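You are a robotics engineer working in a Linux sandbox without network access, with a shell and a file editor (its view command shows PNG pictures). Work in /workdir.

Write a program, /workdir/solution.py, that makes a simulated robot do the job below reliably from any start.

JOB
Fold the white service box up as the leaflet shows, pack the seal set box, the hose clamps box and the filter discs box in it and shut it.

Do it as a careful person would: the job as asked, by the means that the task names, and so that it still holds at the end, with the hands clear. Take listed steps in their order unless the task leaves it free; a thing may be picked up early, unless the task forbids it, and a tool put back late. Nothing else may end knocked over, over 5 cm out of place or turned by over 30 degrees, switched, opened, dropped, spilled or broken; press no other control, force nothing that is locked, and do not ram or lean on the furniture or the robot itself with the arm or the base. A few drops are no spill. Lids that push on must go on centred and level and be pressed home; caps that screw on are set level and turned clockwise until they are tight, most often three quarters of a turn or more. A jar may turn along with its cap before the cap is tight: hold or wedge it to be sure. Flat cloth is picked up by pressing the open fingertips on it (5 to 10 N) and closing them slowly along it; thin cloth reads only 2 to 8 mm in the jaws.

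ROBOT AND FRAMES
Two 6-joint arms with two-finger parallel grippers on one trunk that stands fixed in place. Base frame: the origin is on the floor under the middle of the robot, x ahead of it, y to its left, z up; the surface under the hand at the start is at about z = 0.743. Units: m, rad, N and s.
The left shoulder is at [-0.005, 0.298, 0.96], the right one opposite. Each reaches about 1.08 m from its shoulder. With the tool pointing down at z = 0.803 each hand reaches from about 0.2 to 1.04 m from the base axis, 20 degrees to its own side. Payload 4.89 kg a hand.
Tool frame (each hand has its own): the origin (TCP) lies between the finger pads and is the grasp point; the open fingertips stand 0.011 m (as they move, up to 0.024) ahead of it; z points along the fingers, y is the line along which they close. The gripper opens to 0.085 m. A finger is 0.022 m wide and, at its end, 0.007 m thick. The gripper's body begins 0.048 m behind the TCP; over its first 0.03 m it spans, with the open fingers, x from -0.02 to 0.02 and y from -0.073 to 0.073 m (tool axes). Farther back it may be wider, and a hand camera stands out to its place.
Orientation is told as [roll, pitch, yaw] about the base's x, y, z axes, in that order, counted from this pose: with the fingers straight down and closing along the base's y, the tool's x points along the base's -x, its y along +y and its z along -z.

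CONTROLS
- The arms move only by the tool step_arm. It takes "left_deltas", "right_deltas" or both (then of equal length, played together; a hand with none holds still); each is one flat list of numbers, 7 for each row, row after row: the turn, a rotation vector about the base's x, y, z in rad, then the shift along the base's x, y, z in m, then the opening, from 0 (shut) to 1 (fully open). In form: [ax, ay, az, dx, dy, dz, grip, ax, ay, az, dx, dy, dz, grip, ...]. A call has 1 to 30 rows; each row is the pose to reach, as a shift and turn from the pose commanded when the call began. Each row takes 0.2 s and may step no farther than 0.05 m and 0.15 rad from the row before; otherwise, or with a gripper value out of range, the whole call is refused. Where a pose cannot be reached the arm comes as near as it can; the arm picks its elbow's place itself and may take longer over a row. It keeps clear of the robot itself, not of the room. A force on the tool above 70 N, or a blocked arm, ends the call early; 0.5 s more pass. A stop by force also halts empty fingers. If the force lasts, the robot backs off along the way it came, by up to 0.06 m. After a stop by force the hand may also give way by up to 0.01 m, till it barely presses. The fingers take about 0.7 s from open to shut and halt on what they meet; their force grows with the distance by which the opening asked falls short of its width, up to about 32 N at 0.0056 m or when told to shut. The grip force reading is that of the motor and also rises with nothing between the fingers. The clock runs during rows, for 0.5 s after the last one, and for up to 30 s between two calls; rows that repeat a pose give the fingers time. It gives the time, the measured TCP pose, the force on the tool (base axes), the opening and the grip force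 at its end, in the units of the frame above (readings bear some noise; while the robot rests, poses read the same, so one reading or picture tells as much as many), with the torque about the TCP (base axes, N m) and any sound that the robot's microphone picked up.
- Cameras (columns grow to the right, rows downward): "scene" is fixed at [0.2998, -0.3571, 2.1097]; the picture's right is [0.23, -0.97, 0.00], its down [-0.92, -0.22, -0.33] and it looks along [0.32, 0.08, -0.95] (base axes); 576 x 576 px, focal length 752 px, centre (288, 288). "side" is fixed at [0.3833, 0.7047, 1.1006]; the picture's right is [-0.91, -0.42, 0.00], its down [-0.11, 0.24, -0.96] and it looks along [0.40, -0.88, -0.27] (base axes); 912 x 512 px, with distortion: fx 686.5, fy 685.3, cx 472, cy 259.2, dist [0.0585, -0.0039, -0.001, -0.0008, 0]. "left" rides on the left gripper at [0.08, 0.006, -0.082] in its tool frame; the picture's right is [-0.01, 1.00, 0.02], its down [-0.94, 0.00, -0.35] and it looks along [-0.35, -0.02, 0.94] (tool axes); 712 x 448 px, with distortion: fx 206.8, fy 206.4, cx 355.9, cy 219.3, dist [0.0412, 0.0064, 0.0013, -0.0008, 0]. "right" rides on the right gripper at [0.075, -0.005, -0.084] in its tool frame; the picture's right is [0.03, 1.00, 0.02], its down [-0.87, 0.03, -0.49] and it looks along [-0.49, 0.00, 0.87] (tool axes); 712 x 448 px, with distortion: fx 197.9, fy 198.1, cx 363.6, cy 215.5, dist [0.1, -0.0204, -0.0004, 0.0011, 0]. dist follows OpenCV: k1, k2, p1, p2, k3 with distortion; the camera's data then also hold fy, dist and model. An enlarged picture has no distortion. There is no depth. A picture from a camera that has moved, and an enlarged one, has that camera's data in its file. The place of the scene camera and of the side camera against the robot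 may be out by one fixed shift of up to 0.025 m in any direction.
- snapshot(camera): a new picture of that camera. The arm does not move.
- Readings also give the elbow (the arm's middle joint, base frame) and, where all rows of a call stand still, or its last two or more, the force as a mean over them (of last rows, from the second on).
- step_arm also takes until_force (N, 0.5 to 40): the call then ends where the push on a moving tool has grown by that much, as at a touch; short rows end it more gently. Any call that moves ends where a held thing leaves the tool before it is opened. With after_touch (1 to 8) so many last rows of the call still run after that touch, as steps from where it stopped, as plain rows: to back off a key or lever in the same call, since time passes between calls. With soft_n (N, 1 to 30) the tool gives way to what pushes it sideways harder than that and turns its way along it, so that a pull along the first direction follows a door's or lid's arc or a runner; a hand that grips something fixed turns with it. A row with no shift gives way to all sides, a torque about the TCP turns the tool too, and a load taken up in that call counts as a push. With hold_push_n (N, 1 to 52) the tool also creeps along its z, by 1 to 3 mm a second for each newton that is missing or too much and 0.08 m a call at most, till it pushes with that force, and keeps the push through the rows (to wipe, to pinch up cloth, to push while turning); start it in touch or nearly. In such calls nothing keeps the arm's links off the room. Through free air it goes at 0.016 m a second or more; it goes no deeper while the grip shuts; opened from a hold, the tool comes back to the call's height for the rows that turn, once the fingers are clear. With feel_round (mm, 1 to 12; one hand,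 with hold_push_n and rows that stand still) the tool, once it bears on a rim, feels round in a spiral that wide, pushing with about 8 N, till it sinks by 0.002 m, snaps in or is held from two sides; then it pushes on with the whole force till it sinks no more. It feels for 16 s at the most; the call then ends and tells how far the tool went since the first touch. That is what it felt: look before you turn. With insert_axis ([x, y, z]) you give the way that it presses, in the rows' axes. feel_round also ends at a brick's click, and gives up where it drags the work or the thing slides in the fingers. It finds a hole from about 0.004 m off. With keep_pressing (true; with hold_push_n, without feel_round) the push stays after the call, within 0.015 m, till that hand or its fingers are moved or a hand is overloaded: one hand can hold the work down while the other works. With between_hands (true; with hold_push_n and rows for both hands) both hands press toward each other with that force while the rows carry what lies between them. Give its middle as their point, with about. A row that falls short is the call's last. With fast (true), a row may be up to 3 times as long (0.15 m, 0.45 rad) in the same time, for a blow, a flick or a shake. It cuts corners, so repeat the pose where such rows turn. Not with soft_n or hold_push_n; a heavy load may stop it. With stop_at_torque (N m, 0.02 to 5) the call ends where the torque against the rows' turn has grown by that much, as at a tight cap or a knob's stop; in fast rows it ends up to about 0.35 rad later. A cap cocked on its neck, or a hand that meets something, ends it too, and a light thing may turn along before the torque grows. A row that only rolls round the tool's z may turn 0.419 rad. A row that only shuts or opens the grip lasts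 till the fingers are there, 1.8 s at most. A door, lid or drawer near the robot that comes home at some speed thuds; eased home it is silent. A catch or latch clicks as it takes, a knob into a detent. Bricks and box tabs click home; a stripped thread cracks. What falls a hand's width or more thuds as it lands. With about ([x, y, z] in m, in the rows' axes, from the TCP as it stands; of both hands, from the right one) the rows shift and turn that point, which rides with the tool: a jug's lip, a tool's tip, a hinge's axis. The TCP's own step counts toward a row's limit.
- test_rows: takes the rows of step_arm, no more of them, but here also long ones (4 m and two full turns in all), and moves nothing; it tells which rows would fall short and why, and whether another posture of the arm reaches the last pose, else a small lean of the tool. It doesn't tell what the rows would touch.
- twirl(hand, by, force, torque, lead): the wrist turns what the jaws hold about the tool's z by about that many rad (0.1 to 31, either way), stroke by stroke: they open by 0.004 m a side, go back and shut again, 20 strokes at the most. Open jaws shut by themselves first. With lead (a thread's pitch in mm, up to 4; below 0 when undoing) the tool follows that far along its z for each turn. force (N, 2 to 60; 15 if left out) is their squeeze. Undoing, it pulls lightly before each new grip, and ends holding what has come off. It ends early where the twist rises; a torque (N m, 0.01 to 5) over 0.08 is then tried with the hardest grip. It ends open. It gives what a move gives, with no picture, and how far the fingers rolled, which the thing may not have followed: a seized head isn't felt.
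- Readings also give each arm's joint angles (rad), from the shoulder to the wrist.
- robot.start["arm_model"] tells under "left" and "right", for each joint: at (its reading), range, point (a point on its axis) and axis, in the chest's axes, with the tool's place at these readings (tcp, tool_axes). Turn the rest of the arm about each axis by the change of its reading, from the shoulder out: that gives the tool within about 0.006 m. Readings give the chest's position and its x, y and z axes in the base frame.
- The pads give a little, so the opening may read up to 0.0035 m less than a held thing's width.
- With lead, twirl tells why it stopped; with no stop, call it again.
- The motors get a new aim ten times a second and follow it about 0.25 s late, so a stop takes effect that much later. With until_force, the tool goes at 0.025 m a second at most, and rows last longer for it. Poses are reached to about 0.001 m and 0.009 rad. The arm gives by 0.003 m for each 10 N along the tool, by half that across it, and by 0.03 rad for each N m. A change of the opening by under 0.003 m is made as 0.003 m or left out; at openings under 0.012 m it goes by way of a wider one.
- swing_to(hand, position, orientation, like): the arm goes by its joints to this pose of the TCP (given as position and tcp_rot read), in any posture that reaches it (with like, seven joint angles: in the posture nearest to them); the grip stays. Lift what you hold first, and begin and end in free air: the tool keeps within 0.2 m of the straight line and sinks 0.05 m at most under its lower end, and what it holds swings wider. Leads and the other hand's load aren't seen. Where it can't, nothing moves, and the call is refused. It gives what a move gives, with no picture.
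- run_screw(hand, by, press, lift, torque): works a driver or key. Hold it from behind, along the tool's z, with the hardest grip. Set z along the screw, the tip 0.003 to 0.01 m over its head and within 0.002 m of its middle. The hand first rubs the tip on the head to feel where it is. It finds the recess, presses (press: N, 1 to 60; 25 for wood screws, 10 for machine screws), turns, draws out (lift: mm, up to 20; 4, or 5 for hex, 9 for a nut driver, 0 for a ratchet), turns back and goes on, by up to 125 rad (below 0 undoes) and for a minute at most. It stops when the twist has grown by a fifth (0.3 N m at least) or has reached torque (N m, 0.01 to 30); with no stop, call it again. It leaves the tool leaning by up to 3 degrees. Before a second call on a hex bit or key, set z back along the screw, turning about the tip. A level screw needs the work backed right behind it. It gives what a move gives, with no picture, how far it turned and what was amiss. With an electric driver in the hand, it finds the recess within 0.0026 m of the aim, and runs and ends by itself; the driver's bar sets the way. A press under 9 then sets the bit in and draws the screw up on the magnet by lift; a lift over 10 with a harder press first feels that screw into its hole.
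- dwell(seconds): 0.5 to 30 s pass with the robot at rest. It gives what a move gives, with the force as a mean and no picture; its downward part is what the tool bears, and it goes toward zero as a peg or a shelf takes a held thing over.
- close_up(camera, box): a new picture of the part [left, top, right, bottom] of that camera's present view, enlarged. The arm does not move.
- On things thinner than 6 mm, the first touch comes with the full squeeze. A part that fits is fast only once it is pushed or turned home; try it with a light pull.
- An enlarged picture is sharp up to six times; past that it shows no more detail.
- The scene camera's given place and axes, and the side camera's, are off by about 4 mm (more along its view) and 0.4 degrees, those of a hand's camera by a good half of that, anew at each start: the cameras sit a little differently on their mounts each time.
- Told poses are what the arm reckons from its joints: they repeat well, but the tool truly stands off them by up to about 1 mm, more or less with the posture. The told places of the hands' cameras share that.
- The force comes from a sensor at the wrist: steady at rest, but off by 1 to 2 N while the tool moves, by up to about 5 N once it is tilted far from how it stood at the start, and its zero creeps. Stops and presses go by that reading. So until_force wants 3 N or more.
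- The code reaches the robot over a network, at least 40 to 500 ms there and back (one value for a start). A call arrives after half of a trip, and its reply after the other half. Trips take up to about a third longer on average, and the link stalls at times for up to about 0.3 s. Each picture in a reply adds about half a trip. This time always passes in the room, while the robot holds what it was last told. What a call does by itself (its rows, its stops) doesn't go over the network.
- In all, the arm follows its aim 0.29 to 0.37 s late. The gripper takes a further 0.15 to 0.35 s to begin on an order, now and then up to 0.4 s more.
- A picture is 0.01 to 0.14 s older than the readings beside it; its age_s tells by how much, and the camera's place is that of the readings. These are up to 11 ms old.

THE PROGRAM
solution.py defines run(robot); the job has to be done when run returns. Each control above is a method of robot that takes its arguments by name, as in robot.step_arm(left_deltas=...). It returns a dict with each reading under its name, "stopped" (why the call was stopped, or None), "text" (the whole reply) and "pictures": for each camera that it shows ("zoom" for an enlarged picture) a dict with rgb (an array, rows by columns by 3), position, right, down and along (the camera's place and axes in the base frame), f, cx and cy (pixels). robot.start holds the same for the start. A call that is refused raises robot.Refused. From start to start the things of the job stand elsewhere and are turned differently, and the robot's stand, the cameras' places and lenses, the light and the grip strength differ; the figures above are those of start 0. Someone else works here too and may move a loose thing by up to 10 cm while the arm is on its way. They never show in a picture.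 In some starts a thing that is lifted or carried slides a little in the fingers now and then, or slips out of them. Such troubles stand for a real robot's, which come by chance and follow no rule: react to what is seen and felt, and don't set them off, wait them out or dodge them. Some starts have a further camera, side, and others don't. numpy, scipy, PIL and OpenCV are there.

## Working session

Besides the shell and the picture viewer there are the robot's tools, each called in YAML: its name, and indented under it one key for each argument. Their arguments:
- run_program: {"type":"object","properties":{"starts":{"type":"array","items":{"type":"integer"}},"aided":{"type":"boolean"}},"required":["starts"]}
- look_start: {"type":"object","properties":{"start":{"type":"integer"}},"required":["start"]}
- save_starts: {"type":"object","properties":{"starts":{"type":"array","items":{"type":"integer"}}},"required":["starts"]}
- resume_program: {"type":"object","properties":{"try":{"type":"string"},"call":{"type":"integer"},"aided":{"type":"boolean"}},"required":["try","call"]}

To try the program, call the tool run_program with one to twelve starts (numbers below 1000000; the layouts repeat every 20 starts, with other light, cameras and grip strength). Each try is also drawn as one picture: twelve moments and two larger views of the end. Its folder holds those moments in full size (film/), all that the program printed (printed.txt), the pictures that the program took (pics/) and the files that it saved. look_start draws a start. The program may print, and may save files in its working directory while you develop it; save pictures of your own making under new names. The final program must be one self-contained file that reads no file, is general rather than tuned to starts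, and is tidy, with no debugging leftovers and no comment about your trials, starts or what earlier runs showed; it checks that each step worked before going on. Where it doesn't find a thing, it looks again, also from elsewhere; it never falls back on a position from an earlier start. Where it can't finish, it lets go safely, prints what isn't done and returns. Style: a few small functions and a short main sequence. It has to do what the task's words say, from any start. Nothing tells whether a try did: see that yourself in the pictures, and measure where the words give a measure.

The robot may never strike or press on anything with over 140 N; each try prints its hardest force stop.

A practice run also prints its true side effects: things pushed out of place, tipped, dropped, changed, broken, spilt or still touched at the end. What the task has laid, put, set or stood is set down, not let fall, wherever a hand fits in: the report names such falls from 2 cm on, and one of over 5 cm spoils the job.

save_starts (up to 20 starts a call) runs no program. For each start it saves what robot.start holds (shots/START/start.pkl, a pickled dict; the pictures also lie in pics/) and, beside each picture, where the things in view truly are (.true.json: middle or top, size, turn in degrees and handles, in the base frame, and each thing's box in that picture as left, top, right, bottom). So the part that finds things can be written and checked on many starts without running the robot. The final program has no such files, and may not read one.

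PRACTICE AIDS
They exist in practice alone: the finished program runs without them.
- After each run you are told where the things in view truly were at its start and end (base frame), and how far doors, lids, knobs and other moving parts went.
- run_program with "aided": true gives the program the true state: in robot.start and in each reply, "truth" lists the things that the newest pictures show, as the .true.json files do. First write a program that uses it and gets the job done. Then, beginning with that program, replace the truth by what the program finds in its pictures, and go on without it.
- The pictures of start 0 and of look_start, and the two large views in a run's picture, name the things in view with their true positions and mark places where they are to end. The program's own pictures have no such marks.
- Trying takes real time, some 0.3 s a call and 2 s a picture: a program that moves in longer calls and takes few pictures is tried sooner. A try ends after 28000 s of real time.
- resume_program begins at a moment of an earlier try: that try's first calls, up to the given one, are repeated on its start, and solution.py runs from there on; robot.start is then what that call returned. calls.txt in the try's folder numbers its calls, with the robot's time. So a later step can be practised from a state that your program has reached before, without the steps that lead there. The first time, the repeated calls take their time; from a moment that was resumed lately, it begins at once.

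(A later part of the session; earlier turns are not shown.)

```bash
cd /workdir && wc -l src/*.py && cat d.sh s.sh && cat src/10_motion.py
```

```text
  189 src/10_motion.py
  227 src/20_sight.py
   57 src/25_table.py
  102 src/30_hands.py
   82 src/35_survey.py
  238 src/40_fold.py
   77 src/45_cartons.py
  163 src/50_pack.py
   94 src/60_shut.py
   45 src/70_main.py
 1274 total
#!/bin/bash
cd /workdir; cat src/[0-8]*.py dev/aid.py dev/res.py dev/t.py > solution.py
#!/bin/bash
# summary of the last run's tries
cd /workdir; n=${1:-$(basename $(./last.sh) | cut -c1-3)}
for d in runs/${n}_*; do echo "== $d $(tail -1 $d/calls.txt)"; grep -v '^ *$' $d/printed.txt | grep -E '!|try to|Stopped|CRASH|Error|File|put False|slope|fit 0\.[0-4]' | grep -v 'heard: click' | sed 's/B=.*//' | cut -c1-170; done
import re
from itertools import product

import numpy as np
import cv2
from scipy import ndimage, optimize
from scipy.spatial.transform import Rotation

HANDS = ('left', 'right')
POINTING_DOWN = np.diag([-1.0, 1.0, -1.0])
X, Y, Z = np.eye(3)
FULL_GAP = 85.0
HALF_FINGER = 11.0
ARM_BASE = {'left': np.array([60, 420, 960]), 'right': np.array([60, -420, 960])}
TABLE_WIDTH = 1200
ROUGH_LEVEL = 743


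class Failed(Exception):
    """A step that could not be done."""


def sin(degrees):
    return np.sin(np.radians(degrees))


def cos(degrees):
    return np.cos(np.radians(degrees))


def unit(vector):
    return np.asarray(vector, float) / np.linalg.norm(vector)


def turn(axis, degrees):
    return Rotation.from_rotvec(unit(axis) * np.radians(degrees)).as_matrix()


def other(hand):
    return HANDS[hand == 'left']


def finger_length(gap):
    """How far the fingertips stand ahead of the TCP at this opening."""
    return np.sqrt(57.5 ** 2 - (gap / 2 - 6) ** 2) - 33.2


class Pose:
    """A hand's pose in the base frame: the point between the fingertips, the tool's axes, the opening."""

    def __init__(self, tip, axes, gap):
        self.tip, self.axes, self.gap = np.asarray(tip, float), axes, gap
        self.tcp = self.tip - axes[:, 2] * finger_length(gap)
        self.wrist = self.tcp - axes[:, 2] * 242

    def shifted(self, by):
        return Pose(self.tip + by, self.axes, self.gap)

    def opened(self, gap):
        return Pose(self.tip, self.axes, gap)

    def jaws(self, gap):
        """The pose that only the jaws' moving leads to."""
        return Pose(self.tcp + self.axes[:, 2] * finger_length(gap), self.axes, gap)

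    def way_to(self, goal, step):
        """Poses along the straight way to the goal, one for each row."""
        spin = Rotation.from_matrix(goal.axes @ self.axes.T).as_rotvec()
        angle = np.linalg.norm(spin)
        length = np.linalg.norm(goal.tip - self.tip) + abs(finger_length(goal.gap) - finger_length(self.gap))
        rows = int(np.ceil(max(1, length / step, angle / 0.13) - 0.05))
        return [Pose(self.tip + (goal.tip - self.tip) * t, Rotation.from_rotvec(spin * t).as_matrix() @ self.axes,
                     self.gap + (goal.gap - self.gap) * t) for t in np.arange(1, rows + 1) / rows]

    def way_through(self, goals, step):
        poses = [self]
        for goal in goals:
            poses += poses[-1].way_to(goal, step)
        return poses[1:]


def forearm(hand, pose):
    """The forearm's end when its hand has this pose, and the direction across the plane in which the arm bends."""
    inward = 1 if hand == 'right' else -1
    x, y, _ = pose.wrist - ARM_BASE[hand]
    aside = turn(Z, np.degrees(np.arctan2(y, x) - inward * np.arcsin(min(1, 134 / np.hypot(x, y))))) @ Y
    return pose.wrist - 127 * inward * aside - 100 * unit(np.cross(pose.axes[:, 2], aside)), aside


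def spare_reach(hand, pose):
    """How much nearer to its base and how much farther from it the arm could hold this pose."""
    return (np.hypot(*(pose.wrist - ARM_BASE[hand])[:2]) - 275,
            810 - np.linalg.norm(forearm(hand, pose)[0] - ARM_BASE[hand]))


class Rig:
    """The robot, with its last reading and the poses that its hands were told."""

    def __init__(self, robot):
        self.robot, self.reading, self.table = robot, robot.start, None
        self.trim = {hand: np.zeros(6) for hand in HANDS}
        self.told = {hand: self.measured(hand) for hand in HANDS}

    def measured(self, hand):
        axes = Rotation.from_euler('xyz', self.reading[hand + '_tcp_rot']).as_matrix() @ POINTING_DOWN
        gap = float(np.clip(1000 * self.reading[hand + '_width'], 0, FULL_GAP))
        return Pose(1000 * np.array(self.reading[hand + '_position']) + axes[:, 2] * finger_length(gap), axes, gap)

    def force(self, hand):
        return np.array(self.reading.get(hand + '_mean force', self.reading[hand + '_ft_force']))

    def room(self, pose):
        """How far the right forearm stays clear of the ledge over the table's right end when its hand has this pose."""
        end, aside = forearm('right', pose)
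        reach = end - ARM_BASE['right']
        rise = np.degrees(np.arccos(min(1, (reach @ reach + 425 ** 2 - 392 ** 2) / 850 / np.linalg.norm(reach))))
        elbow = ARM_BASE['right'] + turn(aside, -rise) @ unit(reach) * 425
        _, along, height = self.table.local(np.vstack([np.linspace(end, elbow, 14), end - 20 * aside])).T
        inside = along + TABLE_WIDTH
        from_ledge = np.hypot((inside - 125).clip(0), (np.abs(height - 377) - 30).clip(0))
        return min(from_ledge.min(), inside[height < 377].min(initial=np.inf)) - 75

    def rows(self, hand, poses):
        start = self.told[hand]
        if hand == 'right' and self.table and min(map(self.room, poses)) < min(-5, self.room(start) - 5):
            raise Failed('the right arm would come too near the wall')
        return [float(number) for pose in poses for number in (
            *Rotation.from_matrix(pose.axes @ start.axes.T).as_rotvec(),
            *(pose.tcp - start.tcp) / 1000, np.clip(pose.gap / FULL_GAP, 0, 1))]

    def follow(self, ways, **options):
        """Takes hands through their poses together, one for each row; tells whether an awaited touch ended that."""
        while any(ways.values()):
            self.reading = self.robot.step_arm(
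                **{hand + '_deltas': self.rows(hand, way[:30]) for hand, way in ways.items()}, **options)
            text = self.reading['text']
            row = re.search(r'stopped in row (\d+)', text)
            done = int(row[1]) if row else 30
            self.told.update({hand: way[:done][-1] for hand, way in ways.items()})
            ways = {hand: way[done:] for hand, way in ways.items()}
            if self.reading['stopped'] or 'short by' in text:
                self.told = {hand: self.measured(hand).jaws(self.told[hand].gap) for hand in HANDS}
                if self.reading['stopped'] and 'until_force' in options:
                    return True
                if 'left the tool' not in text:
                    raise Failed(self.reading['stopped'] or 'a pose is out of reach')
        return False

    def move(self, hand, *goals, step=40, **options):
        return self.follow({hand: self.told[hand].way_through(goals, step)}, **options)

    def wait(self, seconds):
        self.reading = self.robot.dwell(seconds=seconds)


class Box:
    """The box's frame: origin on the table under the floor's middle, x away from the robot, y toward the lid."""

    def __init__(self, origin, heading, folds=()):
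        self.folds = dict(folds)
        self.place(origin, heading)

    def place(self, origin, heading):
        self.origin, self.heading = np.array(origin, float), heading
        to_lid = turn(Z, heading) @ Y
        away = np.cross(to_lid, Z) * np.sign(to_lid[1])
        self.axes = np.column_stack([away, to_lid, Z])
        self.lid_hand, self.front_hand = HANDS if to_lid[1] > 0 else HANDS[::-1]

    def world(self, points):
        return self.origin + np.asarray(points, float) @ self.axes.T

    def local(self, points):
        return (np.asarray(points, float) - self.origin) @ self.axes

    def side_of(self, hand):
        """The direction in which this hand's arm lies."""
        return Y if hand == self.lid_hand else -Y

    def pose(self, tip, up=Z, camera=-X, gap=0):
        """The pose with the fingertips at tip, the wrist toward up and the hand's camera toward camera."""
        along, across = -self.axes @ unit(up), self.axes @ camera
        across = unit(across - along * (across @ along))
        return Pose(self.world(tip), np.column_stack([across, np.cross(along, across), along]), gap)


def leaning(toward, degrees):
    return Z * cos(degrees) + toward * sin(degrees)
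```

```bash
cd /workdir && cat src/20_sight.py src/25_table.py
```

```text
def both_halves(*corners):
    return [*corners, *[(-x, y) for x, y in corners[::-1]]]


def cutting_plan():
    """Each panel's parent and its corners on the flat blank; its crease runs from the last corner to the first."""
    panels = {
        'floor': (None, both_halves((91.5, 76.5), (91.5, -76.5))),
        'front': ('floor', both_halves((92.5, -76.5), (92.5, -141.7))),
        'top': ('front', both_halves((88.5, -141.7), (88.5, -148.5))),
        'inner': ('top', both_halves((88.5, -148.5), (85.5, -210.5), (68, -210.5), (66, -213.5), (34, -213.5), (32, -210.5))),
        'back': (None, both_halves((91.5, 76.5), (91.5, 141.5))),
        'lid': ('back', both_halves((87.5, 141.5), (87.5, 284))),
        'flap': ('lid', both_halves((82, 284), (70.5, 341)))}
    wing = [(87.5, 148.5), (98, 151), (110, 158.5), (122, 173), (133, 190), (143, 210), (143, 256.5), (87.5, 278)]
    ear = [(94, 73.5), (94, 133), (144, 133), (154, 113), (154, 73.5)]
    for side in (1, -1):
        panels['side', side] = 'floor', np.multiply([(91.5, -73.5), (156, -73.5), (156, 73.5), (91.5, 73.5)], (side, 1))
        panels['wing', side] = 'lid', np.multiply(wing, (side, 1))
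        for end in (1, -1):
            panels['ear', side, end] = ('side', side), np.multiply(ear, (side, end))
    panels = {name: Panel(*panel) for name, panel in panels.items()}
    for child in panels.values():
        if child.parent:
            parent = panels[child.parent]
            cut = ~child.covers(parent.edge)
            parent.edge, parent.outward = parent.edge[cut], parent.outward[cut]
    return panels


class Panel:
    """A panel of the blank, with points along its cut edges."""

    def __init__(self, parent, corners):
        corners = np.column_stack([corners, np.full(len(corners), 1.5)])
        self.parent, self.hinge = parent, corners[0]
        sense = np.sign(np.cross(corners[-1] - corners[0], corners.mean(0) - corners[0])[2])
        self.axis = unit(corners[-1] - corners[0]) * sense
        self.edge, self.outward = np.zeros((2, 0, 3))
        for a, b in zip(corners, corners[1:]):
            count = int(np.linalg.norm(b - a) / 5)
            self.edge = np.vstack([self.edge, np.linspace(a, b, count + 2)[1:-1]])
            self.outward = np.vstack([self.outward, np.tile(np.cross(Z, unit(b - a)) * sense, (count, 1))])
        self.area = cv2.dilate(cv2.fillPoly(np.zeros((800, 800), np.uint8), [np.int32(corners[:, :2] + 400.5)], 1), np.ones((5, 5)))

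    def covers(self, points):
        columns, rows = np.clip(points[:, :2] + 400.5, 0, 799).astype(int).T
        return self.area[rows, columns] > 0


PANELS = cutting_plan()


def folded(folds):
    """For each panel, the turn and the shift that take it from the flat blank to its place."""
    places = {None: (np.eye(3), np.zeros(3))}
    for name, panel in PANELS.items():
        axes, shift = places[panel.parent]
        own = turn(panel.axis, folds.get(name, 0))
        places[name] = axes @ own, shift + axes @ (panel.hinge - own @ panel.hinge)
    return places


def hand_spheres(pose, with_camera):
    """Spheres that wrap a hand: their middles and radii."""
    half = pose.gap / 2
    parts = [(0, 0, 115, 46), (0, 0, 170, 55), (0, 0, 250, 75)] + [(80, 0, 120, 35)] * with_camera
    for side in (1, -1):
        parts += [(0, side * (half + 4), 8, 17), (0, side * (half + 5), 30, 18),
                  (0, side * (0.8 * half + 20), 58, 26), (0, side * (0.3 * half + 40), 90, 32)]
    parts = np.array(parts)
    return pose.tip + (parts[:, :3] * [1, 1, -1]) @ pose.axes.T, parts[:, 3]


class View:
    """A picture with its camera, and the hands that stand in its way."""

    def __init__(self, rig, camera, picture):
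        self.camera, self.picture = camera, picture
        self.logs = np.log(cv2.GaussianBlur(picture['rgb'].astype(np.float32), (0, 0), 0.7) + 12)
        self.position = 1000 * np.array(picture['position'], float)
        self.axes = np.column_stack([picture[name] for name in ('right', 'down', 'along')])
        self.correct(rig.trim.get(camera, np.zeros(6)))
        spheres = [hand_spheres(rig.measured(hand), hand != camera) for hand in HANDS]
        self.middles, self.radii = (np.concatenate(part) for part in zip(*spheres))

    def correct(self, trim):
        """Shifts and turns the camera, in its own axes."""
        self.position = self.position + self.axes @ trim[:3]
        self.axes = self.axes @ Rotation.from_rotvec(trim[3:]).as_matrix()

    def pixels(self, points):
        picture, seen = self.picture, (points - self.position) @ self.axes
        x, y = np.moveaxis(seen[..., :2] / np.maximum(seen[..., 2:], 1), -1, 0)
        k1, k2, p1, p2, k3 = picture.get('dist', np.zeros(5))
        r = np.minimum(x * x + y * y, 4)
        bend = 1 + r * (k1 + r * (k2 + r * k3))
        x, y = x * bend + 2 * p1 * x * y + p2 * (r + 2 * x * x), y * bend + 2 * p2 * x * y + p1 * (r + 2 * y * y)
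        return (np.where(r < 4, picture['cx'] + picture['f'] * x - 0.5, -9),
                picture['cy'] + picture.get('fy', picture['f']) * y - 0.5)

    def colours(self, points):
        """The logarithms of red, green and blue at these places; not a number where they are out of sight."""
        columns, rows = self.pixels(points)
        colours = np.stack([ndimage.map_coordinates(self.logs[..., k], [rows, columns], order=1, cval=np.nan)
                            for k in range(3)], -1)
        rays, middles = points - self.position, self.middles - self.position
        lengths = np.linalg.norm(rays, axis=-1, keepdims=True)
        along = rays / lengths @ middles.T
        hidden = (along > 0) & (along < lengths + self.radii) & ((middles ** 2).sum(1) - along ** 2 < self.radii ** 2)
        colours[hidden.any(-1)] = np.nan
        return colours

    def paleness(self, points):
        return self.colours(points) @ [-0.4, 0, 1]


def edges_in_sight(view, box, folds, names=PANELS):
    """Points on these panels' cut edges that no panel hides, and the directions across them in the picture."""
    places, eye = folded(folds), box.local(view.position)
    points, across = [], []
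    for name in names:
        panel, (axes, shift) = PANELS[name], places[name]
        own_eye = (eye - shift) @ axes
        edge = panel.edge + Z * 1.5 * np.tanh(2 * unit(own_eye - panel.hinge)[2])
        normals = np.cross(np.cross(Z, panel.outward), own_eye - edge) * np.sign(own_eye[2] - 1.5)
        points.append(edge @ axes.T + shift)
        across.append(normals / np.linalg.norm(normals, axis=1, keepdims=True) @ axes.T)
    points, across = np.vstack(points), np.vstack(across)
    clear = np.ones(len(points), bool)
    for name, panel in PANELS.items():
        axes, shift = places[name]
        starts, end = (points - shift) @ axes, (eye - shift) @ axes
        share = (1.5 - starts[:, 2]) / (end[2] - starts[:, 2] + 1e-9)
        clear &= ~((share > 0.002) & (share < 1) & panel.covers(starts + (end - starts) * share[:, None]))
    return box.world(points[clear]), across[clear] @ box.axes.T


def edge_strength(view, points, across, offsets):
    """How much the paleness falls across the edge points, at these offsets from them."""
    pixel = np.linalg.norm(points - view.position, axis=1)[:, None, None] / view.picture['f']
    places, half = points[:, None] + across[:, None] * offsets[:, None], across[:, None] * np.maximum(pixel * 1.2, 0.8)
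    inside, outside = np.exp(2.3 * view.paleness(places - half)), np.exp(2.3 * view.paleness(places + half))
    return (inside - outside) / np.fmax.reduce(inside, 1, keepdims=True) / 2.3


def edge_equations(view, box, reach):
    """For each edge point found in the picture: how the box's and the camera's moving shift it, and its offset."""
    points, across = edges_in_sight(view, box, box.folds)
    offsets = np.linspace(-reach, reach, 41)
    strength = edge_strength(view, points, across, offsets)
    seen = np.isfinite(strength).all(1)
    points, across, strength = points[seen], across[seen], strength[seen]
    best = np.argmax(strength * (1 - 0.3 * (offsets / reach) ** 2), axis=1)
    found = (strength.max(1) > 0.04) & (best > 0) & (best < 40)
    by_box = np.column_stack([across, np.cross(points - box.origin, across)[:, 2]])
    by_camera = -np.hstack([across @ view.axes, np.cross(points - view.position, across) @ view.axes])
    rows = np.hstack([by_box, *[by_camera * (view.camera == hand) for hand in HANDS]])
    return rows[found], offsets[best][found], len(points)


def align(rig, box, views, reaches=(10, 6, 3, 3), height=0.0, cameras=0.0):
    """Fits the box's place to the edges in the views; tells the share of the edge points in sight that agree."""
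    freedom = np.array([30, 30, height, 0.2, *np.tile(np.repeat([0.3, 0.0005], 3), 2) * cameras])
    moved = np.zeros(16)
    for reach in reaches:
        rows, offsets, counts = zip(*[edge_equations(view, box, reach) for view in views])
        rows, offsets, change = np.vstack(rows) * freedom, np.concatenate(offsets), np.zeros(16)
        for _ in range(8):
            weighted = rows.T / (1 + ((offsets - rows @ change) * 4 / reach) ** 2) ** 2
            change = np.linalg.solve(weighted @ rows + np.eye(16), weighted @ offsets - moved)
        moved, step = moved + change, change * freedom
        box.place(box.origin + step[:3], box.heading + np.degrees(step[3]))
        for hand, trim in zip(HANDS, step[4:].reshape(2, 6)):
            rig.trim[hand] = rig.trim[hand] + trim
            for view in views:
                view.correct(trim * (view.camera == hand))
    return np.sum(np.abs(offsets - rows @ change) < 1.5) / max(sum(counts), 40)


def family(name):
    """A panel and those that hang on it."""
    return [name, *[member for child, panel in PANELS.items() if panel.parent == name for member in family(child)]]


def agreement(view, box, folds, names):
    """How well the picture shows the edges of these panels where these folds put them, from 0 to 1."""
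    strength = edge_strength(view, *edges_in_sight(view, box, folds, names), np.array([-1.2, 0, 1.2]))
    strength = np.tanh(strength.clip(0).mean(1) / 0.1)
    return np.nansum(strength) / (np.isfinite(strength).sum() + 12)


def measure_fold(view, box, name, before):
    """The angle of a panel's crease that fits the picture best, about between its former and its expected one."""
    names, expected = [name] if name[0] == 'side' else family(name), box.folds[name]
    angles = np.arange(max(min(before, expected) - 20, -42 if name[0] == 'ear' else 0), max(before, expected) + 22, 2)
    fits = np.array([agreement(view, box, {**box.folds, name: angle}, names) for angle in angles])
    fits += 0.06 * np.exp(-((angles - expected) / 15) ** 2)
    near = np.abs(angles - angles[fits.argmax()]) < 7
    return np.average(angles[near], weights=(fits[near] - 0.8 * fits.max()).clip(0))


def level_grid(frame, xs, ys, z=0):
    return frame.world(np.stack(np.broadcast_arrays(xs[:, None], ys[None, :], z), -1))


def slopes_of(values):
    """The direction in which the values rise, nearly a unit long at any clear edge."""
    slopes = np.stack(np.gradient(ndimage.gaussian_filter(values, 0.8, radius=1)), -1)
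    return slopes / (np.linalg.norm(slopes, axis=-1, keepdims=True) + 0.045)


def likeliest_blank(view, level, cell=6):
    """The place at which the flat blank's outline matches the picture best."""
    xs, ys = np.arange(-100, 1320, cell), np.arange(-760, 760, cell)
    slopes = np.float32(np.nan_to_num(slopes_of(view.paleness(level_grid(Box([0, 0, level], 0), xs, ys, 3)))))
    outline = [np.vstack([getattr(panel, part) for panel in PANELS.values()]) for part in ('edge', 'outward')]
    half, best = 354 // cell, (-np.inf,)
    for heading in range(-180, 180, 2):
        points, outward = (part @ turn(Z, heading).T for part in outline)
        pattern = np.zeros((2 * half + 1, 2 * half + 1, 2), np.float32)
        np.add.at(pattern, tuple(np.rint(points[:, :2] / cell + half).astype(int).T), -outward[:, :2])
        _, score, _, (column, row) = cv2.minMaxLoc(cv2.matchTemplate(slopes, pattern, cv2.TM_CCORR))
        best = max(best, (score, xs[row + half], ys[column + half], heading))
    return Box([*best[1:3], level], best[3]), best[0] / len(outline[0])


def woodenness(view, box, points):
    """1 where these places have the hue of the table around the flat blank, 0 where they have the card's."""
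    hue = lambda places: view.colours(places) @ [[1, 0], [-1, 1], [0, -1]]
    rim = np.vstack([panel.edge + panel.outward * 25 for panel in PANELS.values()])
    card = np.nanmedian(hue(box.world(rim * [0.4, 0.8, 2])), axis=0)
    around = hue(box.world(rim)) - card
    wood = np.nanmedian(around[around.sum(1) > np.nanpercentile(around.sum(1), 60)], axis=0)
    return (hue(points) - card) @ wood / (wood @ wood)


class Table(Box):
    """The table's frame, with its origin at the near left corner, and a map of the large things at its back."""

    def chart(self, box, views):
        grid = level_grid(self, np.arange(0, 700, 5), -np.arange(0, TABLE_WIDTH, 5))
        taken = (np.nanmean([woodenness(view, box, grid) for view in views], 0) < 0.55) & ~under_blank(box, grid)
        taken[:60] = False
        large = ndimage.binary_opening(ndimage.uniform_filter(taken * 1.0, 5) > 0.5, iterations=8)
        taken = np.logical_or.accumulate(ndimage.binary_dilation(large, iterations=8, mask=ndimage.binary_opening(taken)))
        self.distances = 5 * ndimage.distance_transform_edt(~taken)

    def free(self, points):
        """How far these points lie from the things at the back."""
        rows, columns, _ = (self.local(points) / [5, -5, 1]).T
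        return ndimage.map_coordinates(self.distances, [rows, columns], order=0, mode='nearest')


def under_blank(box, grid):
    covered = np.any([panel.covers(box.local(grid.reshape(-1, 3))) for panel in PANELS.values()], 0)
    return ndimage.binary_dilation(covered.reshape(grid.shape[:2]), iterations=3)


def find_table(box, views):
    """The table, from its near edge and its left end; None where they don't show."""
    grid = level_grid(Box(box.origin, 0), np.arange(-800, 800, 4), np.arange(-1000, 1000, 4))
    blank = under_blank(box, grid)
    woods = [np.where(blank, np.nan, np.clip(woodenness(view, box, grid), 0.15, 1.6)) for view in views]
    slopes = np.nan_to_num(np.nanmean([slopes_of(wood / 2) for wood in woods], 0))

    def lines(heading, offsets, span):
        """How much more wooden it gets across each of some parallel lines."""
        inward, along = turn(Z, heading).T[:2, :2]
        rows, columns = np.rint((offsets[:, None, None] * inward + span[:, None] * along) / 4 + [200, 250]).astype(int).T
        return (slopes[rows.clip(0, 399), columns.clip(0, 499)] @ inward).mean(0)

    def corner(heading):
        nears, lefts, span = np.arange(-370, 0, 3), np.arange(-850, -300, 3), np.arange(0, 520, 8)
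        edge = lines(heading, nears, span) + 0.6 * np.abs(lines(heading, nears, -span))
        near = nears[edge.argmax()]
        end = lines(heading - 90, lefts, near + 10 + span * 0.6)
        return edge.max() * end.max(), heading, near, -lefts[end.argmax()]

    score, heading, near, left = max(map(corner, np.arange(-50, 50, 0.5)))
    print('table', round(score, 2), heading, near, left, 'other %.2f' % max(corner(h)[0] for h in np.arange(-50, 50, 0.5) if abs(h - heading) > 5))  #dbg
    return Table(box.origin + turn(Z, heading) @ [near, left, 0], heading) if score > 0.11 else None
```

```bash
cd /workdir && cat src/30_hands.py src/35_survey.py
```

```text
def attainable(rig, hand, pose):
    """The pose, shifted as far as it takes to bring it within the arm's reach and off the wall."""
    for _ in range(100):
        (near, far), outward = spare_reach(hand, pose), unit((pose.wrist - ARM_BASE[hand]) * [1, 1, 0])
        if hand == 'right' and rig.table and rig.room(pose) < -2:
            pose = pose.shifted(rig.table.axes @ Y * 4)
        elif min(near, far) < 0:
            pose = pose.shifted(outward * (4 if near < 0 else -4))
        else:
            break
    return pose


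def travel(rig, box, hand, goal, height=140, step=40):
    """Up, across at this height over the table, and down to the goal."""
    level = box.origin[2] + height
    start, end = [pose.shifted(Z * max(0, level - pose.tip[2])) for pose in (rig.told[hand], goal)]
    way = [start, end, end, end, goal]
    if start.axes[:, 0] @ end.axes[:, 0] < -0.3:
        middle = Pose((start.tip + end.tip) / 2, POINTING_DOWN, goal.gap)
        way.insert(1, middle)
    rig.move(hand, *[attainable(rig, hand, pose) for pose in rig.told[hand].way_through(way, step)], step=step)


def stand_by(rig, box, hand):
    own = box.side_of(hand)
    travel(rig, box, hand, box.pose(Y * 85 + own * 305 + Z * 230, leaning(own, 15)), 230)


def look(rig, camera):
    return View(rig, camera, rig.robot.snapshot(camera=camera)['pictures'][camera])


def look_at(rig, box, hand, target, up, camera=-X, distance=200):
    travel(rig, box, hand, box.pose(target + up * distance, up, camera, FULL_GAP))
    return look(rig, hand)


def inspect(rig, box, hand, y=0, expected=()):
    """Looks at the box from above, finds its place anew and measures the folds that are expected to have changed."""
    guess = Box(box.origin, box.heading)
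    for lean, distance, least in ((20, 200, 0.5), (14, 240, 0.42), (20, 200, 0.5), (14, 240, 0.5)):
        guess.folds = {**box.folds, **dict(expected)}
        view = look_at(rig, guess, hand, np.array([0, y, 25]), leaning(box.side_of(hand), lean), -X, distance)
        align(rig, guess, [view], (10, 6, 4))
        for name in expected:
            guess.folds[name] = measure_fold(view, guess, name, box.folds.get(name, 0))
        fit = align(rig, guess, [view], (6, 3, 3))
        rep_box(rig, box, guess, expected, fit)  #dbg
        if fit > (least if np.linalg.norm(guess.origin - box.origin) < 15 else 0.55):
            box.place(guess.origin, guess.heading)
            box.folds = guess.folds
            return view
        wide = look_at(rig, box, hand, np.array([0, y, 25]), leaning(box.side_of(hand), lean), -X, distance + 90)
        guess = search_around(rig, box, wide, [box.folds, {**box.folds, **dict(expected)}])
    raise Failed('the box was lost from sight')


def search_around(rig, box, view, shapes):
    """The place, within a hand's width of the box's last one, at which one of these shapes fits the picture best."""
    shifts = np.arange(-105, 106, 35)
    guesses = [Box(box.world([x, y, 0]), box.heading, folds) for x in shifts for y in shifts for folds in shapes]
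    return max(guesses, key=lambda guess: align(rig, guess, [view], (24, 24, 16, 10, 6, 4))
               - np.linalg.norm(guess.origin - box.origin) / 1000)


def bear_on(rig, box, hand, touch, newtons, height=140):
    """Sets the fingers down at a pose and presses straight down."""
    travel(rig, box, hand, touch.shifted(Z * 10), height)
    free = rig.force(hand)
    rig.move(hand, touch.shifted(-Z * newtons / 5), step=3)
    for _ in range(4):
        spare = rig.force(hand) - free - Z * newtons
        if np.abs(spare).max() < 4:
            return
        rig.move(hand, rig.told[hand].shifted(spare / [5, 5, 3]), step=2)


def on_card(box, hand, point, lean, camera=1):
    """The pose with an edge of the shut fingertips on a point and the hand leaning to its own side."""
    own = box.side_of(hand)
    return box.pose(point - leaning(own, lean + 90) * HALF_FINGER, leaning(own, lean), own * camera)


def hold(rig, box, hand, pose, y=0):
    """Pins the card to the table, unless the hand does so already, and has the other hand see that it stayed."""
    there = np.linalg.norm(rig.measured(hand).wrist - pose.wrist) < 12
    if there and rig.force(hand)[2] > 20:
        return
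    if not there:
        stand_by(rig, box, other(hand))
    bear_on(rig, box, hand, pose, 32, 0 if there else 140)
    origin = box.origin
    inspect(rig, box, other(hand), y)
    if np.linalg.norm(box.origin - origin) > 10:
        raise Failed('the box has moved')


def hold_floor(rig, box, hand, x, y, lean):
    hold(rig, box, hand, on_card(box, hand, [x, y, 3], lean))


def find_blank(rig, views):
    """The flat blank's place that fits the hands' views best, and how well it does."""
    close = [view for view in views if view.camera in HANDS]
    guesses = [likeliest_blank(view, ROUGH_LEVEL)[0] for view in views]
    scores = [align(rig, box, close, (24, 16, 10, 6, 4), height=5) for box in guesses]
    print('blank', np.round(scores, 2).tolist())  #dbg
    return guesses[np.argmax(scores)]


def survey(rig):
    """Finds the blank and the table, and learns how the hands' cameras sit."""
    pictures = rig.robot.start['pictures']
    views = [View(rig, camera, pictures[camera]) for camera in ('scene', *HANDS)]
    for shift in (0, 90, -90):
        box = find_blank(rig, views)
        room = Box(box.world([0, 55, 0]), 0)
        over_blank = lambda hand: [look_at(rig, room, hand, Y * shift / 3, Z, camera, 250) for camera in (Y, -X, -Y)]
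        views = over_blank('left')
        views += [look_at(rig, room, 'left', np.array([-100, y + shift, 0]), Z, camera, 350)
                  for y, camera in ((350, Y), (420, -X))]
        views += over_blank('right')
        agreed = align(rig, box, views, (24, 16, 10, 6, 3, 3), height=15, cameras=1)
        print('agreed', agreed, box.origin, box.heading, {hand: (rig.trim[hand] * np.repeat([1, 57.3], 3)).round(2).tolist() for hand in HANDS})  #dbg
        rig.table = find_table(box, views) if agreed > 0.55 else None
        if rig.table:
            views.append(look_down(rig, 180, -850))
            rig.table.chart(box, views)
            return box, views
        views = [views[-1], look(rig, 'scene')]
        look_at(rig, room, 'right', -Y * 350, Z, -X, 300)
    raise Failed('the flat box or the edges of the table were not found')


def spare_room(rig, box, cartons):
    """The least room that the arms have to spare while they fold the blank at this place."""
    wrists = {box.lid_hand: both_halves((190, 125), (164, 342), (0, 500)),
              box.front_hand: both_halves((190, -125), (0, -290), (0, 100))}
    flat = lambda points: box.world(np.column_stack([points, np.zeros(len(points))]))
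    reaches = np.concatenate([np.hypot(*(flat(wrists[hand]) - ARM_BASE[hand]).T[:2]) for hand in HANDS])
    rooms = (reaches - 280, 900 - reaches, [rig.room(box.pose([x, y, 70])) for x, y in wrists['right']],
             rig.table.free(flat([(220, y) for y in range(-170, 330, 50)])),
             -rig.table.local(flat([(0, -240), (0, 370)]))[:, 1],
             *[carton.distance(flat([(0, -227)])) - 15 for carton in cartons])
    box.rooms = np.array([min(room) for room in rooms])  #dbg
    return np.concatenate(rooms).min()


def slide_blank(rig, box, goal):
    """Pushes the flat blank to a place with fingers in two opposite notches, which also feel the table's height."""
    angle = (goal.heading - box.heading + 180) % 360 - 180
    side = min((1, -1), key=lambda side: abs(box.axes @ [side * 107, 140, 0] @ goal.axes[:, 0]))
    notch = lambda place, hand: place.pose(box.side_of(hand)[1] * np.array([side * 106.5, 141.5, 0]))
    for hand in (box.front_hand, box.lid_hand):
        bear_on(rig, box, hand, notch(box, hand), 8)
    box.origin[2] = goal.origin[2] = np.median([box.origin[2], *[rig.measured(hand).tip[2] + 0.3 for hand in HANDS]])
    print('level', [rig.measured(hand).tip[2] for hand in HANDS])  #dbg
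    places = [Box(box.origin + (goal.origin - box.origin) * share - Z, box.heading + angle * min(1, 1.5 * share))
              for share in np.linspace(0, 1, 30)]
    rig.follow({hand: [notch(place, hand) for place in places] for hand in HANDS})
    rep(rig, 'slid', box)  #dbg
    rig.follow({hand: [notch(goal, hand).shifted(Z * z) for z in (2, 8, 20, 50)] for hand in HANDS})
    box.place(goal.origin, goal.heading)


def make_room(rig, box, views):
    """Slides the blank to where the arms have the most room for folding it."""
    cartons = cartons_on_table(rig, box, views[-1]).values()
    heading = rig.table.heading + 180 * (cos(box.heading - rig.table.heading) < 0)
    places = [Box(rig.table.world([x, y, 0]), heading) for x in (120, 180, 200, 220) for y in range(-650, -250, 10)]
    goal, first = max(places, key=lambda place: spare_room(rig, place, cartons)), Box(box.origin, box.heading)
    print('goal', rig.table.local(goal.origin), goal.rooms)  #dbg
    for _ in range(4):
        slide_blank(rig, box, goal)
        first.origin[2] = rig.table.origin[2] = box.origin[2]
        align(rig, first, views, (4, 3, 3, 3), cameras=3)
        stand_by(rig, box, box.lid_hand)
        inspect(rig, box, box.front_hand, 40)
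        if np.linalg.norm(box.origin - goal.origin) < 8 and cos(box.heading - goal.heading) > cos(3):
            return
    raise Failed('the flat box could not be slid into place')
```

```bash
cd /workdir && cat src/40_fold.py src/45_cartons.py
```

```text
class Crease:
    """A level crease, and the card that lies outward of it."""

    def __init__(self, hinge, outward, length):
        self.hinge, self.outward, self.length = np.array(hinge, float), outward, length

    def point(self, degrees, radius, below=1.5):
        """A point on the card's underside when it is folded by so much."""
        return self.hinge + leaning(self.outward, 90 - degrees) * radius + leaning(self.outward, 180 - degrees) * below


FRONT = Crease([0, -76.5, 1.5], -Y, 133.5)
WALL_TOP = Crease([0, -76.5, 66.7], -Y, 68.3)
INNER = Crease([0, -69.7, 66.7], -Y, 61.5)
BACK = Crease([0, 76.5, 1.5], Y, 264.5)
FLOOR = Crease([0, 76.5, 1.5], -Y, 153)
LID = Crease([0, 76.5, 66.5], Y, 142.5)
FLAP = Crease([0, 284, 1.5], Y, 57)


class Edge:
    """The shut fingers, set on the table beside a flat panel's edge, which they lift by friction."""

    def __init__(self, rig, box, hand, crease, up, camera):
        self.rig, self.box, self.hand, self.crease, self.up, self.camera = rig, box, hand, crease, up, camera
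        self.bite = 1.5
        travel(rig, box, hand, self.finger(crease.point(0, crease.length + 6, -8)))
        self.free = rig.force(hand)
        for depth in (3.5, 5.5):
            rig.move(hand, self.finger(crease.point(0, crease.length + 6, depth)), step=3)
            if self.felt()[2] > 3:
                break
        self.depth = depth - max(0, self.felt()[2] - 3) / 3

    def felt(self):
        return (self.rig.force(self.hand) - self.free) @ self.box.axes

    def finger(self, point, lean=0):
        """The pose with the fingertips' inward edge at the point and the hand leaning outward."""
        tilt = turn(np.cross(Z, self.crease.outward), lean)
        return self.box.pose(point + tilt @ self.crease.outward * HALF_FINGER, tilt @ self.up, tilt @ self.camera)

    def press(self):
        crease = self.crease
        against = lambda: self.finger(crease.point(0, crease.length - self.bite, self.depth))
        self.rig.move(self.hand, self.finger(crease.point(0, crease.length + 6, self.depth)), against(), step=4)
        for _ in range(4):
            missing = 8.5 - self.felt() @ crease.outward
            if missing < 1.5:
                break
            self.bite += min(2.5, missing / 3)
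            self.rig.move(self.hand, against())
        print('   push', round(1.5 - self.depth, 1), round(self.bite, 1), self.felt())  #dbg

    def arc(self, degrees):
        bite = np.interp(degrees, [0, 30, 80], [self.bite, self.bite + 2, 13])
        depth = np.interp(degrees, [30, 80], [self.depth, 1.5])
        return self.finger(self.crease.point(degrees, self.crease.length - bite, depth))

    def loosen(self, degrees):
        """A first short lift, after which the edge stays off the table; then presses against it anew."""
        self.press()
        self.rig.move(self.hand, *map(self.arc, np.linspace(1, degrees, 18)))
        rep(self.rig, 'first', self.box)  #dbg
        self.rig.move(self.hand, self.finger(self.crease.point(degrees, self.crease.length + 8)),
                      self.finger(self.crease.point(3, self.crease.length + 10)), step=12)
        self.press()


def fold_over(rig, box, hand, crease, angle, up, camera):
    """Lifts a flat panel and bends it past its place, to which it springs back."""
    edge = Edge(rig, box, hand, crease, up, camera)
    edge.loosen(24)
    rig.move(hand, *map(edge.arc, np.linspace(4, angle, 30)))
    rep(rig, 'end', box)  #dbg
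    rig.wait(5)
    rig.move(hand, *map(edge.arc, np.linspace(angle, 55, 10)))


def fold_side(rig, box, side):
    hold_floor(rig, box, box.lid_hand, -side * 22, 35, 35)
    fold_over(rig, box, box.front_hand, Crease([side * 91.5, -15, 1.5], X * side, 64.5), 155, leaning(-Y, 20), -X)
    inspect(rig, box, box.front_hand, 0, {('side', side): 88, ('ear', side, 1): -22, ('ear', side, -1): -22})
    return box.folds['side', side] > 78


def fold_ear(rig, box, side, end):
    """Sweeps an ear round into the tray, low down, so that it springs back to stand square."""
    hand, angle = box.lid_hand if end > 0 else box.front_hand, 166 if box.folds['ear', side, end] > 60 else 161
    hold_floor(rig, box, other(hand), *((0, -10, 25) if end > 0 else (0, 35, 35)))
    hinge = np.array([side * 91.5, end * 73.5, 13])
    behind = lambda degrees: X * side * cos(degrees) + Y * end * sin(degrees)

    def at(degrees, off=1.5):
        facing = behind(np.clip(degrees, 30, 140))
        tip = hinge + behind(degrees + 90) * 46 + behind(degrees) * off + leaning(facing, 105) * HALF_FINGER
        return box.pose(tip, leaning(facing, 15), facing)

    travel(rig, box, hand, at(-35, 8), 100)
    rig.move(hand, *map(at, np.linspace(-35, angle, 28)))
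    rep(rig, 'end', box)  #dbg
    rig.wait(4)
    rig.move(hand, *map(at, np.linspace(angle, 65, 10)))
    if end > 0:
        square_up(rig, box, hand, side)
    inspect(rig, box, hand, end * 30, {('side', side): 85 + 4 * end, ('ear', side, end): 93})
    return box.folds['ear', side, end] > 87


def square_up(rig, box, hand, side):
    """Nudges a side wall upright."""
    own = box.side_of(hand)
    at = lambda x: box.pose(X * side * (x + HALF_FINGER) + own * 20 + Z * 45, leaning(own, 20))
    travel(rig, box, hand, at(118), 100)
    rig.move(hand, at(91.5), at(91.5), at(91.5), at(105), step=8)


def raise_front(rig, box):
    """Stands the front wall up and creases it at its top."""
    hand = box.front_hand
    hold_floor(rig, box, box.lid_hand, 0, 30, 25)
    edge = Edge(rig, box, hand, FRONT, Z, -Y)
    edge.loosen(32)
    radius = lambda a: np.interp(a, [0, 15, 45, 75], [133.5 - edge.bite, 131.5 - edge.bite, 128 - edge.bite, 88])
    rig.move(hand, *[edge.finger(FRONT.point(a, radius(a)), np.interp(a, [5, 65, 90], [0, 30, 15]))
                     for a in np.linspace(2, 91, 40)])
    rep(rig, 'up', box)  #dbg
    rig.move(hand, *[edge.finger(WALL_TOP.point(a, 23), np.interp(a, [90, 160, 190], [15, 0, -10]))
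                     for a in np.linspace(95, 188, 14)])
    rep(rig, 'top', box)  #dbg
    rig.wait(4)
    rig.move(hand, edge.finger([0, -75, 100]), edge.finger([0, -160, 100], 10), step=8)
    inspect(rig, box, hand, -40, {'front': 51, 'top': 45, 'inner': 4})
    return box.folds['front'] > 40 and box.folds['top'] + box.folds['inner'] > 35


def straddle(box, outer, inner):
    """The pose with one fingertip at each of these points, across the front wall."""
    across = inner - outer
    return box.pose((outer + inner) / 2, np.cross(X, across), -X, np.linalg.norm(across))


def roll_over(rig, box):
    """Rolls the inner wall over the ears between the fingers, and presses its tabs into their slots."""
    hand, level, outer = box.front_hand, INNER.point(180, 56), np.array([0, -78.5, 14])
    hold_floor(rig, box, box.lid_hand, 0, 30, 25)
    way = []
    for back in np.linspace(80, 0, 24):
        tip = FRONT.hinge + turn(X, back) @ (INNER.point(180, 56 + back / 6) - FRONT.hinge)
        way.append(straddle(box, tip - turn(X, -back / 5) @ (level - outer), tip))
    travel(rig, box, hand, way[0], 160)
    rig.move(hand, *way, step=8)
    rep(rig, 'level', box)  #dbg
    rig.move(hand, *[straddle(box, outer, INNER.point(a, 56)) for a in np.linspace(183, 250, 23)])
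    rep(rig, '250', box)  #dbg
    pinch = lambda gap, lift: straddle(box, outer + Z * lift, outer + Z * lift + Y * gap)
    rig.move(hand, pinch(28, 0), pinch(15, 6.5), pinch(10, 5), step=0.8)
    rep(rig, '10', box)  #dbg
    rig.move(hand, rig.told[hand].jaws(0))
    for _ in range(5):
        if rig.measured(hand).gap > 11:
            rig.wait(4)
    closed = rig.measured(hand).gap < 11
    rep(rig, 'shut %s' % rig.measured(hand).gap, box)  #dbg
    rig.move(hand, pinch(10, 1).jaws(0), step=1.5)
    rig.move(hand, rig.told[hand].jaws(50))
    bear_on(rig, box, hand, box.pose([0, -72, 68], Z, -Y), 28, 100)
    rep(rig, 'pressed', box)  #dbg
    inspect(rig, box, hand, -40, {'front': 90, 'top': 90, 'inner': 90})
    if box.folds['front'] < 80 or not closed:
        return False
    box.folds.update(dict.fromkeys(['front', 'top', 'inner', ('side', 1), ('side', -1), ('ear', 1, -1), ('ear', -1, -1)], 90))
    return True


def raise_back(rig, box):
    """Stands the back wall up by the flap's far edge, and lets it spring back."""
    hand = box.lid_hand
    hold(rig, box, box.front_hand, box.pose([0, 0, 3], leaning(-Y, 10)), 150)
    edge = Edge(rig, box, hand, BACK, Z, Y)
    edge.loosen(28)

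    def at(degrees):
        lean = np.interp(degrees, [5, 22, 60, 97], [0, 35, 35, 20])
        radius = BACK.length - np.interp(degrees, [4, 14, 30], [edge.bite, edge.bite + 3, 17])
        return edge.finger(BACK.point(degrees, radius) - leaning(Y, lean) * 9, lean)

    rig.move(hand, *map(at, np.linspace(4, 30, 25)))
    rep(rig, '30', box)  #dbg
    rig.move(hand, *map(at, np.linspace(33, 98, 20)))
    rep(rig, 'up', box)  #dbg
    rig.move(hand, *map(at, np.linspace(98, 25, 22)), edge.finger(BACK.point(22, 285), 20))
    inspect(rig, box, hand, 120, {'back': 27})
    return box.folds['back'] > 14


def on_lid(box, degrees):
    return on_card(box, box.front_hand, BACK.point(degrees, 105, -1.5), 30, -1)


def lay_lid_down(rig, box):
    """Pins the lid to the table, which tips the tray up."""
    stand_by(rig, box, box.lid_hand)
    travel(rig, box, box.front_hand, on_lid(box, 65), 200)
    rig.move(box.front_hand, *[on_lid(box, a) for a in np.linspace(65, 6, 20)])
    bear_on(rig, box, box.front_hand, on_lid(box, 0), 32, 0)
    box.folds['floor'] = max(box.folds['back'], box.folds.get('floor', 0))
    inspect(rig, box, box.lid_hand, 230, {'back': 0})
    return box.folds['back'] < 8


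def fold_wing(rig, box, side):
    hold(rig, box, box.front_hand, on_lid(box, 0), 230)
    fold_over(rig, box, box.lid_hand, Crease([side * 87.5, 230, 1.5], X * side, 55.5), 161, leaning(Y, 25), -X)
    inspect(rig, box, box.lid_hand, 230, {('wing', side): 95})
    return box.folds['wing', side] > 86


def fold_flap(rig, box):
    """Creases the flap short of square, so that it will spring against the front wall and keep the lid shut."""
    hold(rig, box, box.front_hand, on_lid(box, 0), 230)
    fold_over(rig, box, box.lid_hand, FLAP, 108, Z, Y)
    inspect(rig, box, box.lid_hand, 230, {'flap': 62})
    return box.folds['flap'] > 48


def set_tray_down(rig, box):
    on_floor = lambda degrees: box.pose(FLOOR.point(degrees, 45, -3), leaning(Y, 10), Y)
    stand_by(rig, box, box.lid_hand)
    if rig.force(box.front_hand)[2] > 10:
        rig.move(box.front_hand, *[on_lid(box, a) for a in np.linspace(0, 50, 12)])
    travel(rig, box, box.front_hand, on_floor(60), 110)
    rig.move(box.front_hand, *map(on_floor, np.linspace(60, 0, 20)))
    stand_by(rig, box, box.front_hand)
    inspect(rig, box, box.lid_hand, 100, {'floor': 0, 'back': 26, 'lid': 5})
    return box.folds['floor'] < 8


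CARTON_HEIGHT = 18
# For each small box: two blends of log red, green and blue that its colour raises, and its rough size.
CARTONS = {'seal set box': ([[-1, 1, 0], [-0.4, 1.4, -1]], (75, 50)),
           'hose clamps box': ([[-0.7, 0, 0.7], [0, -1.4, 1.4]], (70, 45)),
           'filter discs box': ([[1.2, -1.2, 0], [1.4, -0.4, -1]], (55, 50))}


class Carton:
    """A small box that lies flat: the place under its middle, the direction of its length, its size."""

    def __init__(self, foot, heading, size):
        self.foot, self.heading, self.size = np.array(foot), heading, np.array(size)

    def distance(self, points):
        """How far these points lie outside it, seen from above."""
        beyond = np.abs(((points - self.foot) @ turn(Z, self.heading))[..., :2]) - self.size / 2
        return np.linalg.norm(beyond.clip(0), axis=-1) + beyond.max(-1).clip(max=0)


def patch_of_colour(view, name, grid):
    """The point of the grid around which the picture shows this small box's colour; None where it doesn't."""
    strength = (view.colours(grid) @ np.transpose(CARTONS[name][0])).min(-1)
    strength = ndimage.uniform_filter(np.nan_to_num(strength - np.nanmedian(strength).clip(0)), 9)
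    return grid.reshape(-1, 3)[strength.argmax()] if strength.max() > 0.16 else None


def fit_carton(view, name, patch):
    """The small box around a patch of its colour, from its outline on the table; None where that doesn't fit."""
    size, span = np.array(CARTONS[name][1]), np.arange(-75, 75, 1.5)
    grid = level_grid(Box(patch, 0), span, span).reshape(-1, 3)
    colours = view.colours(grid)
    seen = np.isfinite(colours[:, 0])
    grid, (red, green, blue) = grid[seen], (colours[seen] - np.median(colours[seen], 0)).T
    cover = np.max([np.abs(red - green - np.median(red - green)) / 0.2, red / 0.6, blue / 0.7], 0)
    cover = np.clip(2 * cover - 0.55, 0, 1)
    rays = (grid - view.position) / (view.position[2] - patch[2])
    layers = grid + rays * np.linspace(0, CARTON_HEIGHT, 3)[:, None, None]
    carton = lambda values: Carton(patch + [*values[:2], -CARTON_HEIGHT], values[2], size + values[3:])

    def misfit(values, blur):
        inside = 0.5 - 0.5 * np.tanh(carton(values).distance(layers).min(0) / blur)
        return np.concatenate([inside - cover, values[3:] * blur / 4, [values[3] * size[1] / size[0] - values[4]]])

    fit = lambda values, blur: optimize.least_squares(misfit, values, args=(blur,), xtol=1e-3, ftol=1e-4, method='lm')
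    best = min((fit(fit([0, 0, heading, 0, 0], 4).x, 1) for heading in range(10, 180, 45)), key=lambda found: found.cost)
    found = carton(best.x)
    filled = cover[found.distance(grid) < 0].sum() * 1.5 ** 2 / found.size.prod()
    found.filled = filled  #dbg
    return found if filled > 0.7 and np.abs(found.size / size - 1).max() < 0.2 else None


def look_down(rig, x, y):
    return look_at(rig, rig.table, 'right', np.array([x, y, 0]), Z, -X, 300)


def carton_on_table(rig, box, view, name):
    """This small box, where the picture shows it on the table outside the tray."""
    grid = level_grid(rig.table, np.arange(-20, 520, 3), np.arange(20 - TABLE_WIDTH, -300, 3), CARTON_HEIGHT)
    grid[Carton(box.origin, box.heading, (190, 160)).distance(grid) < 0] = -1e5
    patch = patch_of_colour(view, name, grid)
    return None if patch is None else fit_carton(view, name, patch)


def cartons_on_table(rig, box, view, names=CARTONS):
    found = {name: carton_on_table(rig, box, view, name) for name in names}
    return {name: carton for name, carton in found.items() if carton}


def find_cartons(rig, box, name):
    """The small boxes on the table, from the first outlook that shows this one."""
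    for x, y in ((180, -850), (290, -850), (80, -850), (180, -650), (180, -450), (330, -700)):
        cartons = cartons_on_table(rig, box, look_down(rig, x, y))
        if name in cartons:
            return cartons
    raise Failed(f'the {name} was not found')
```

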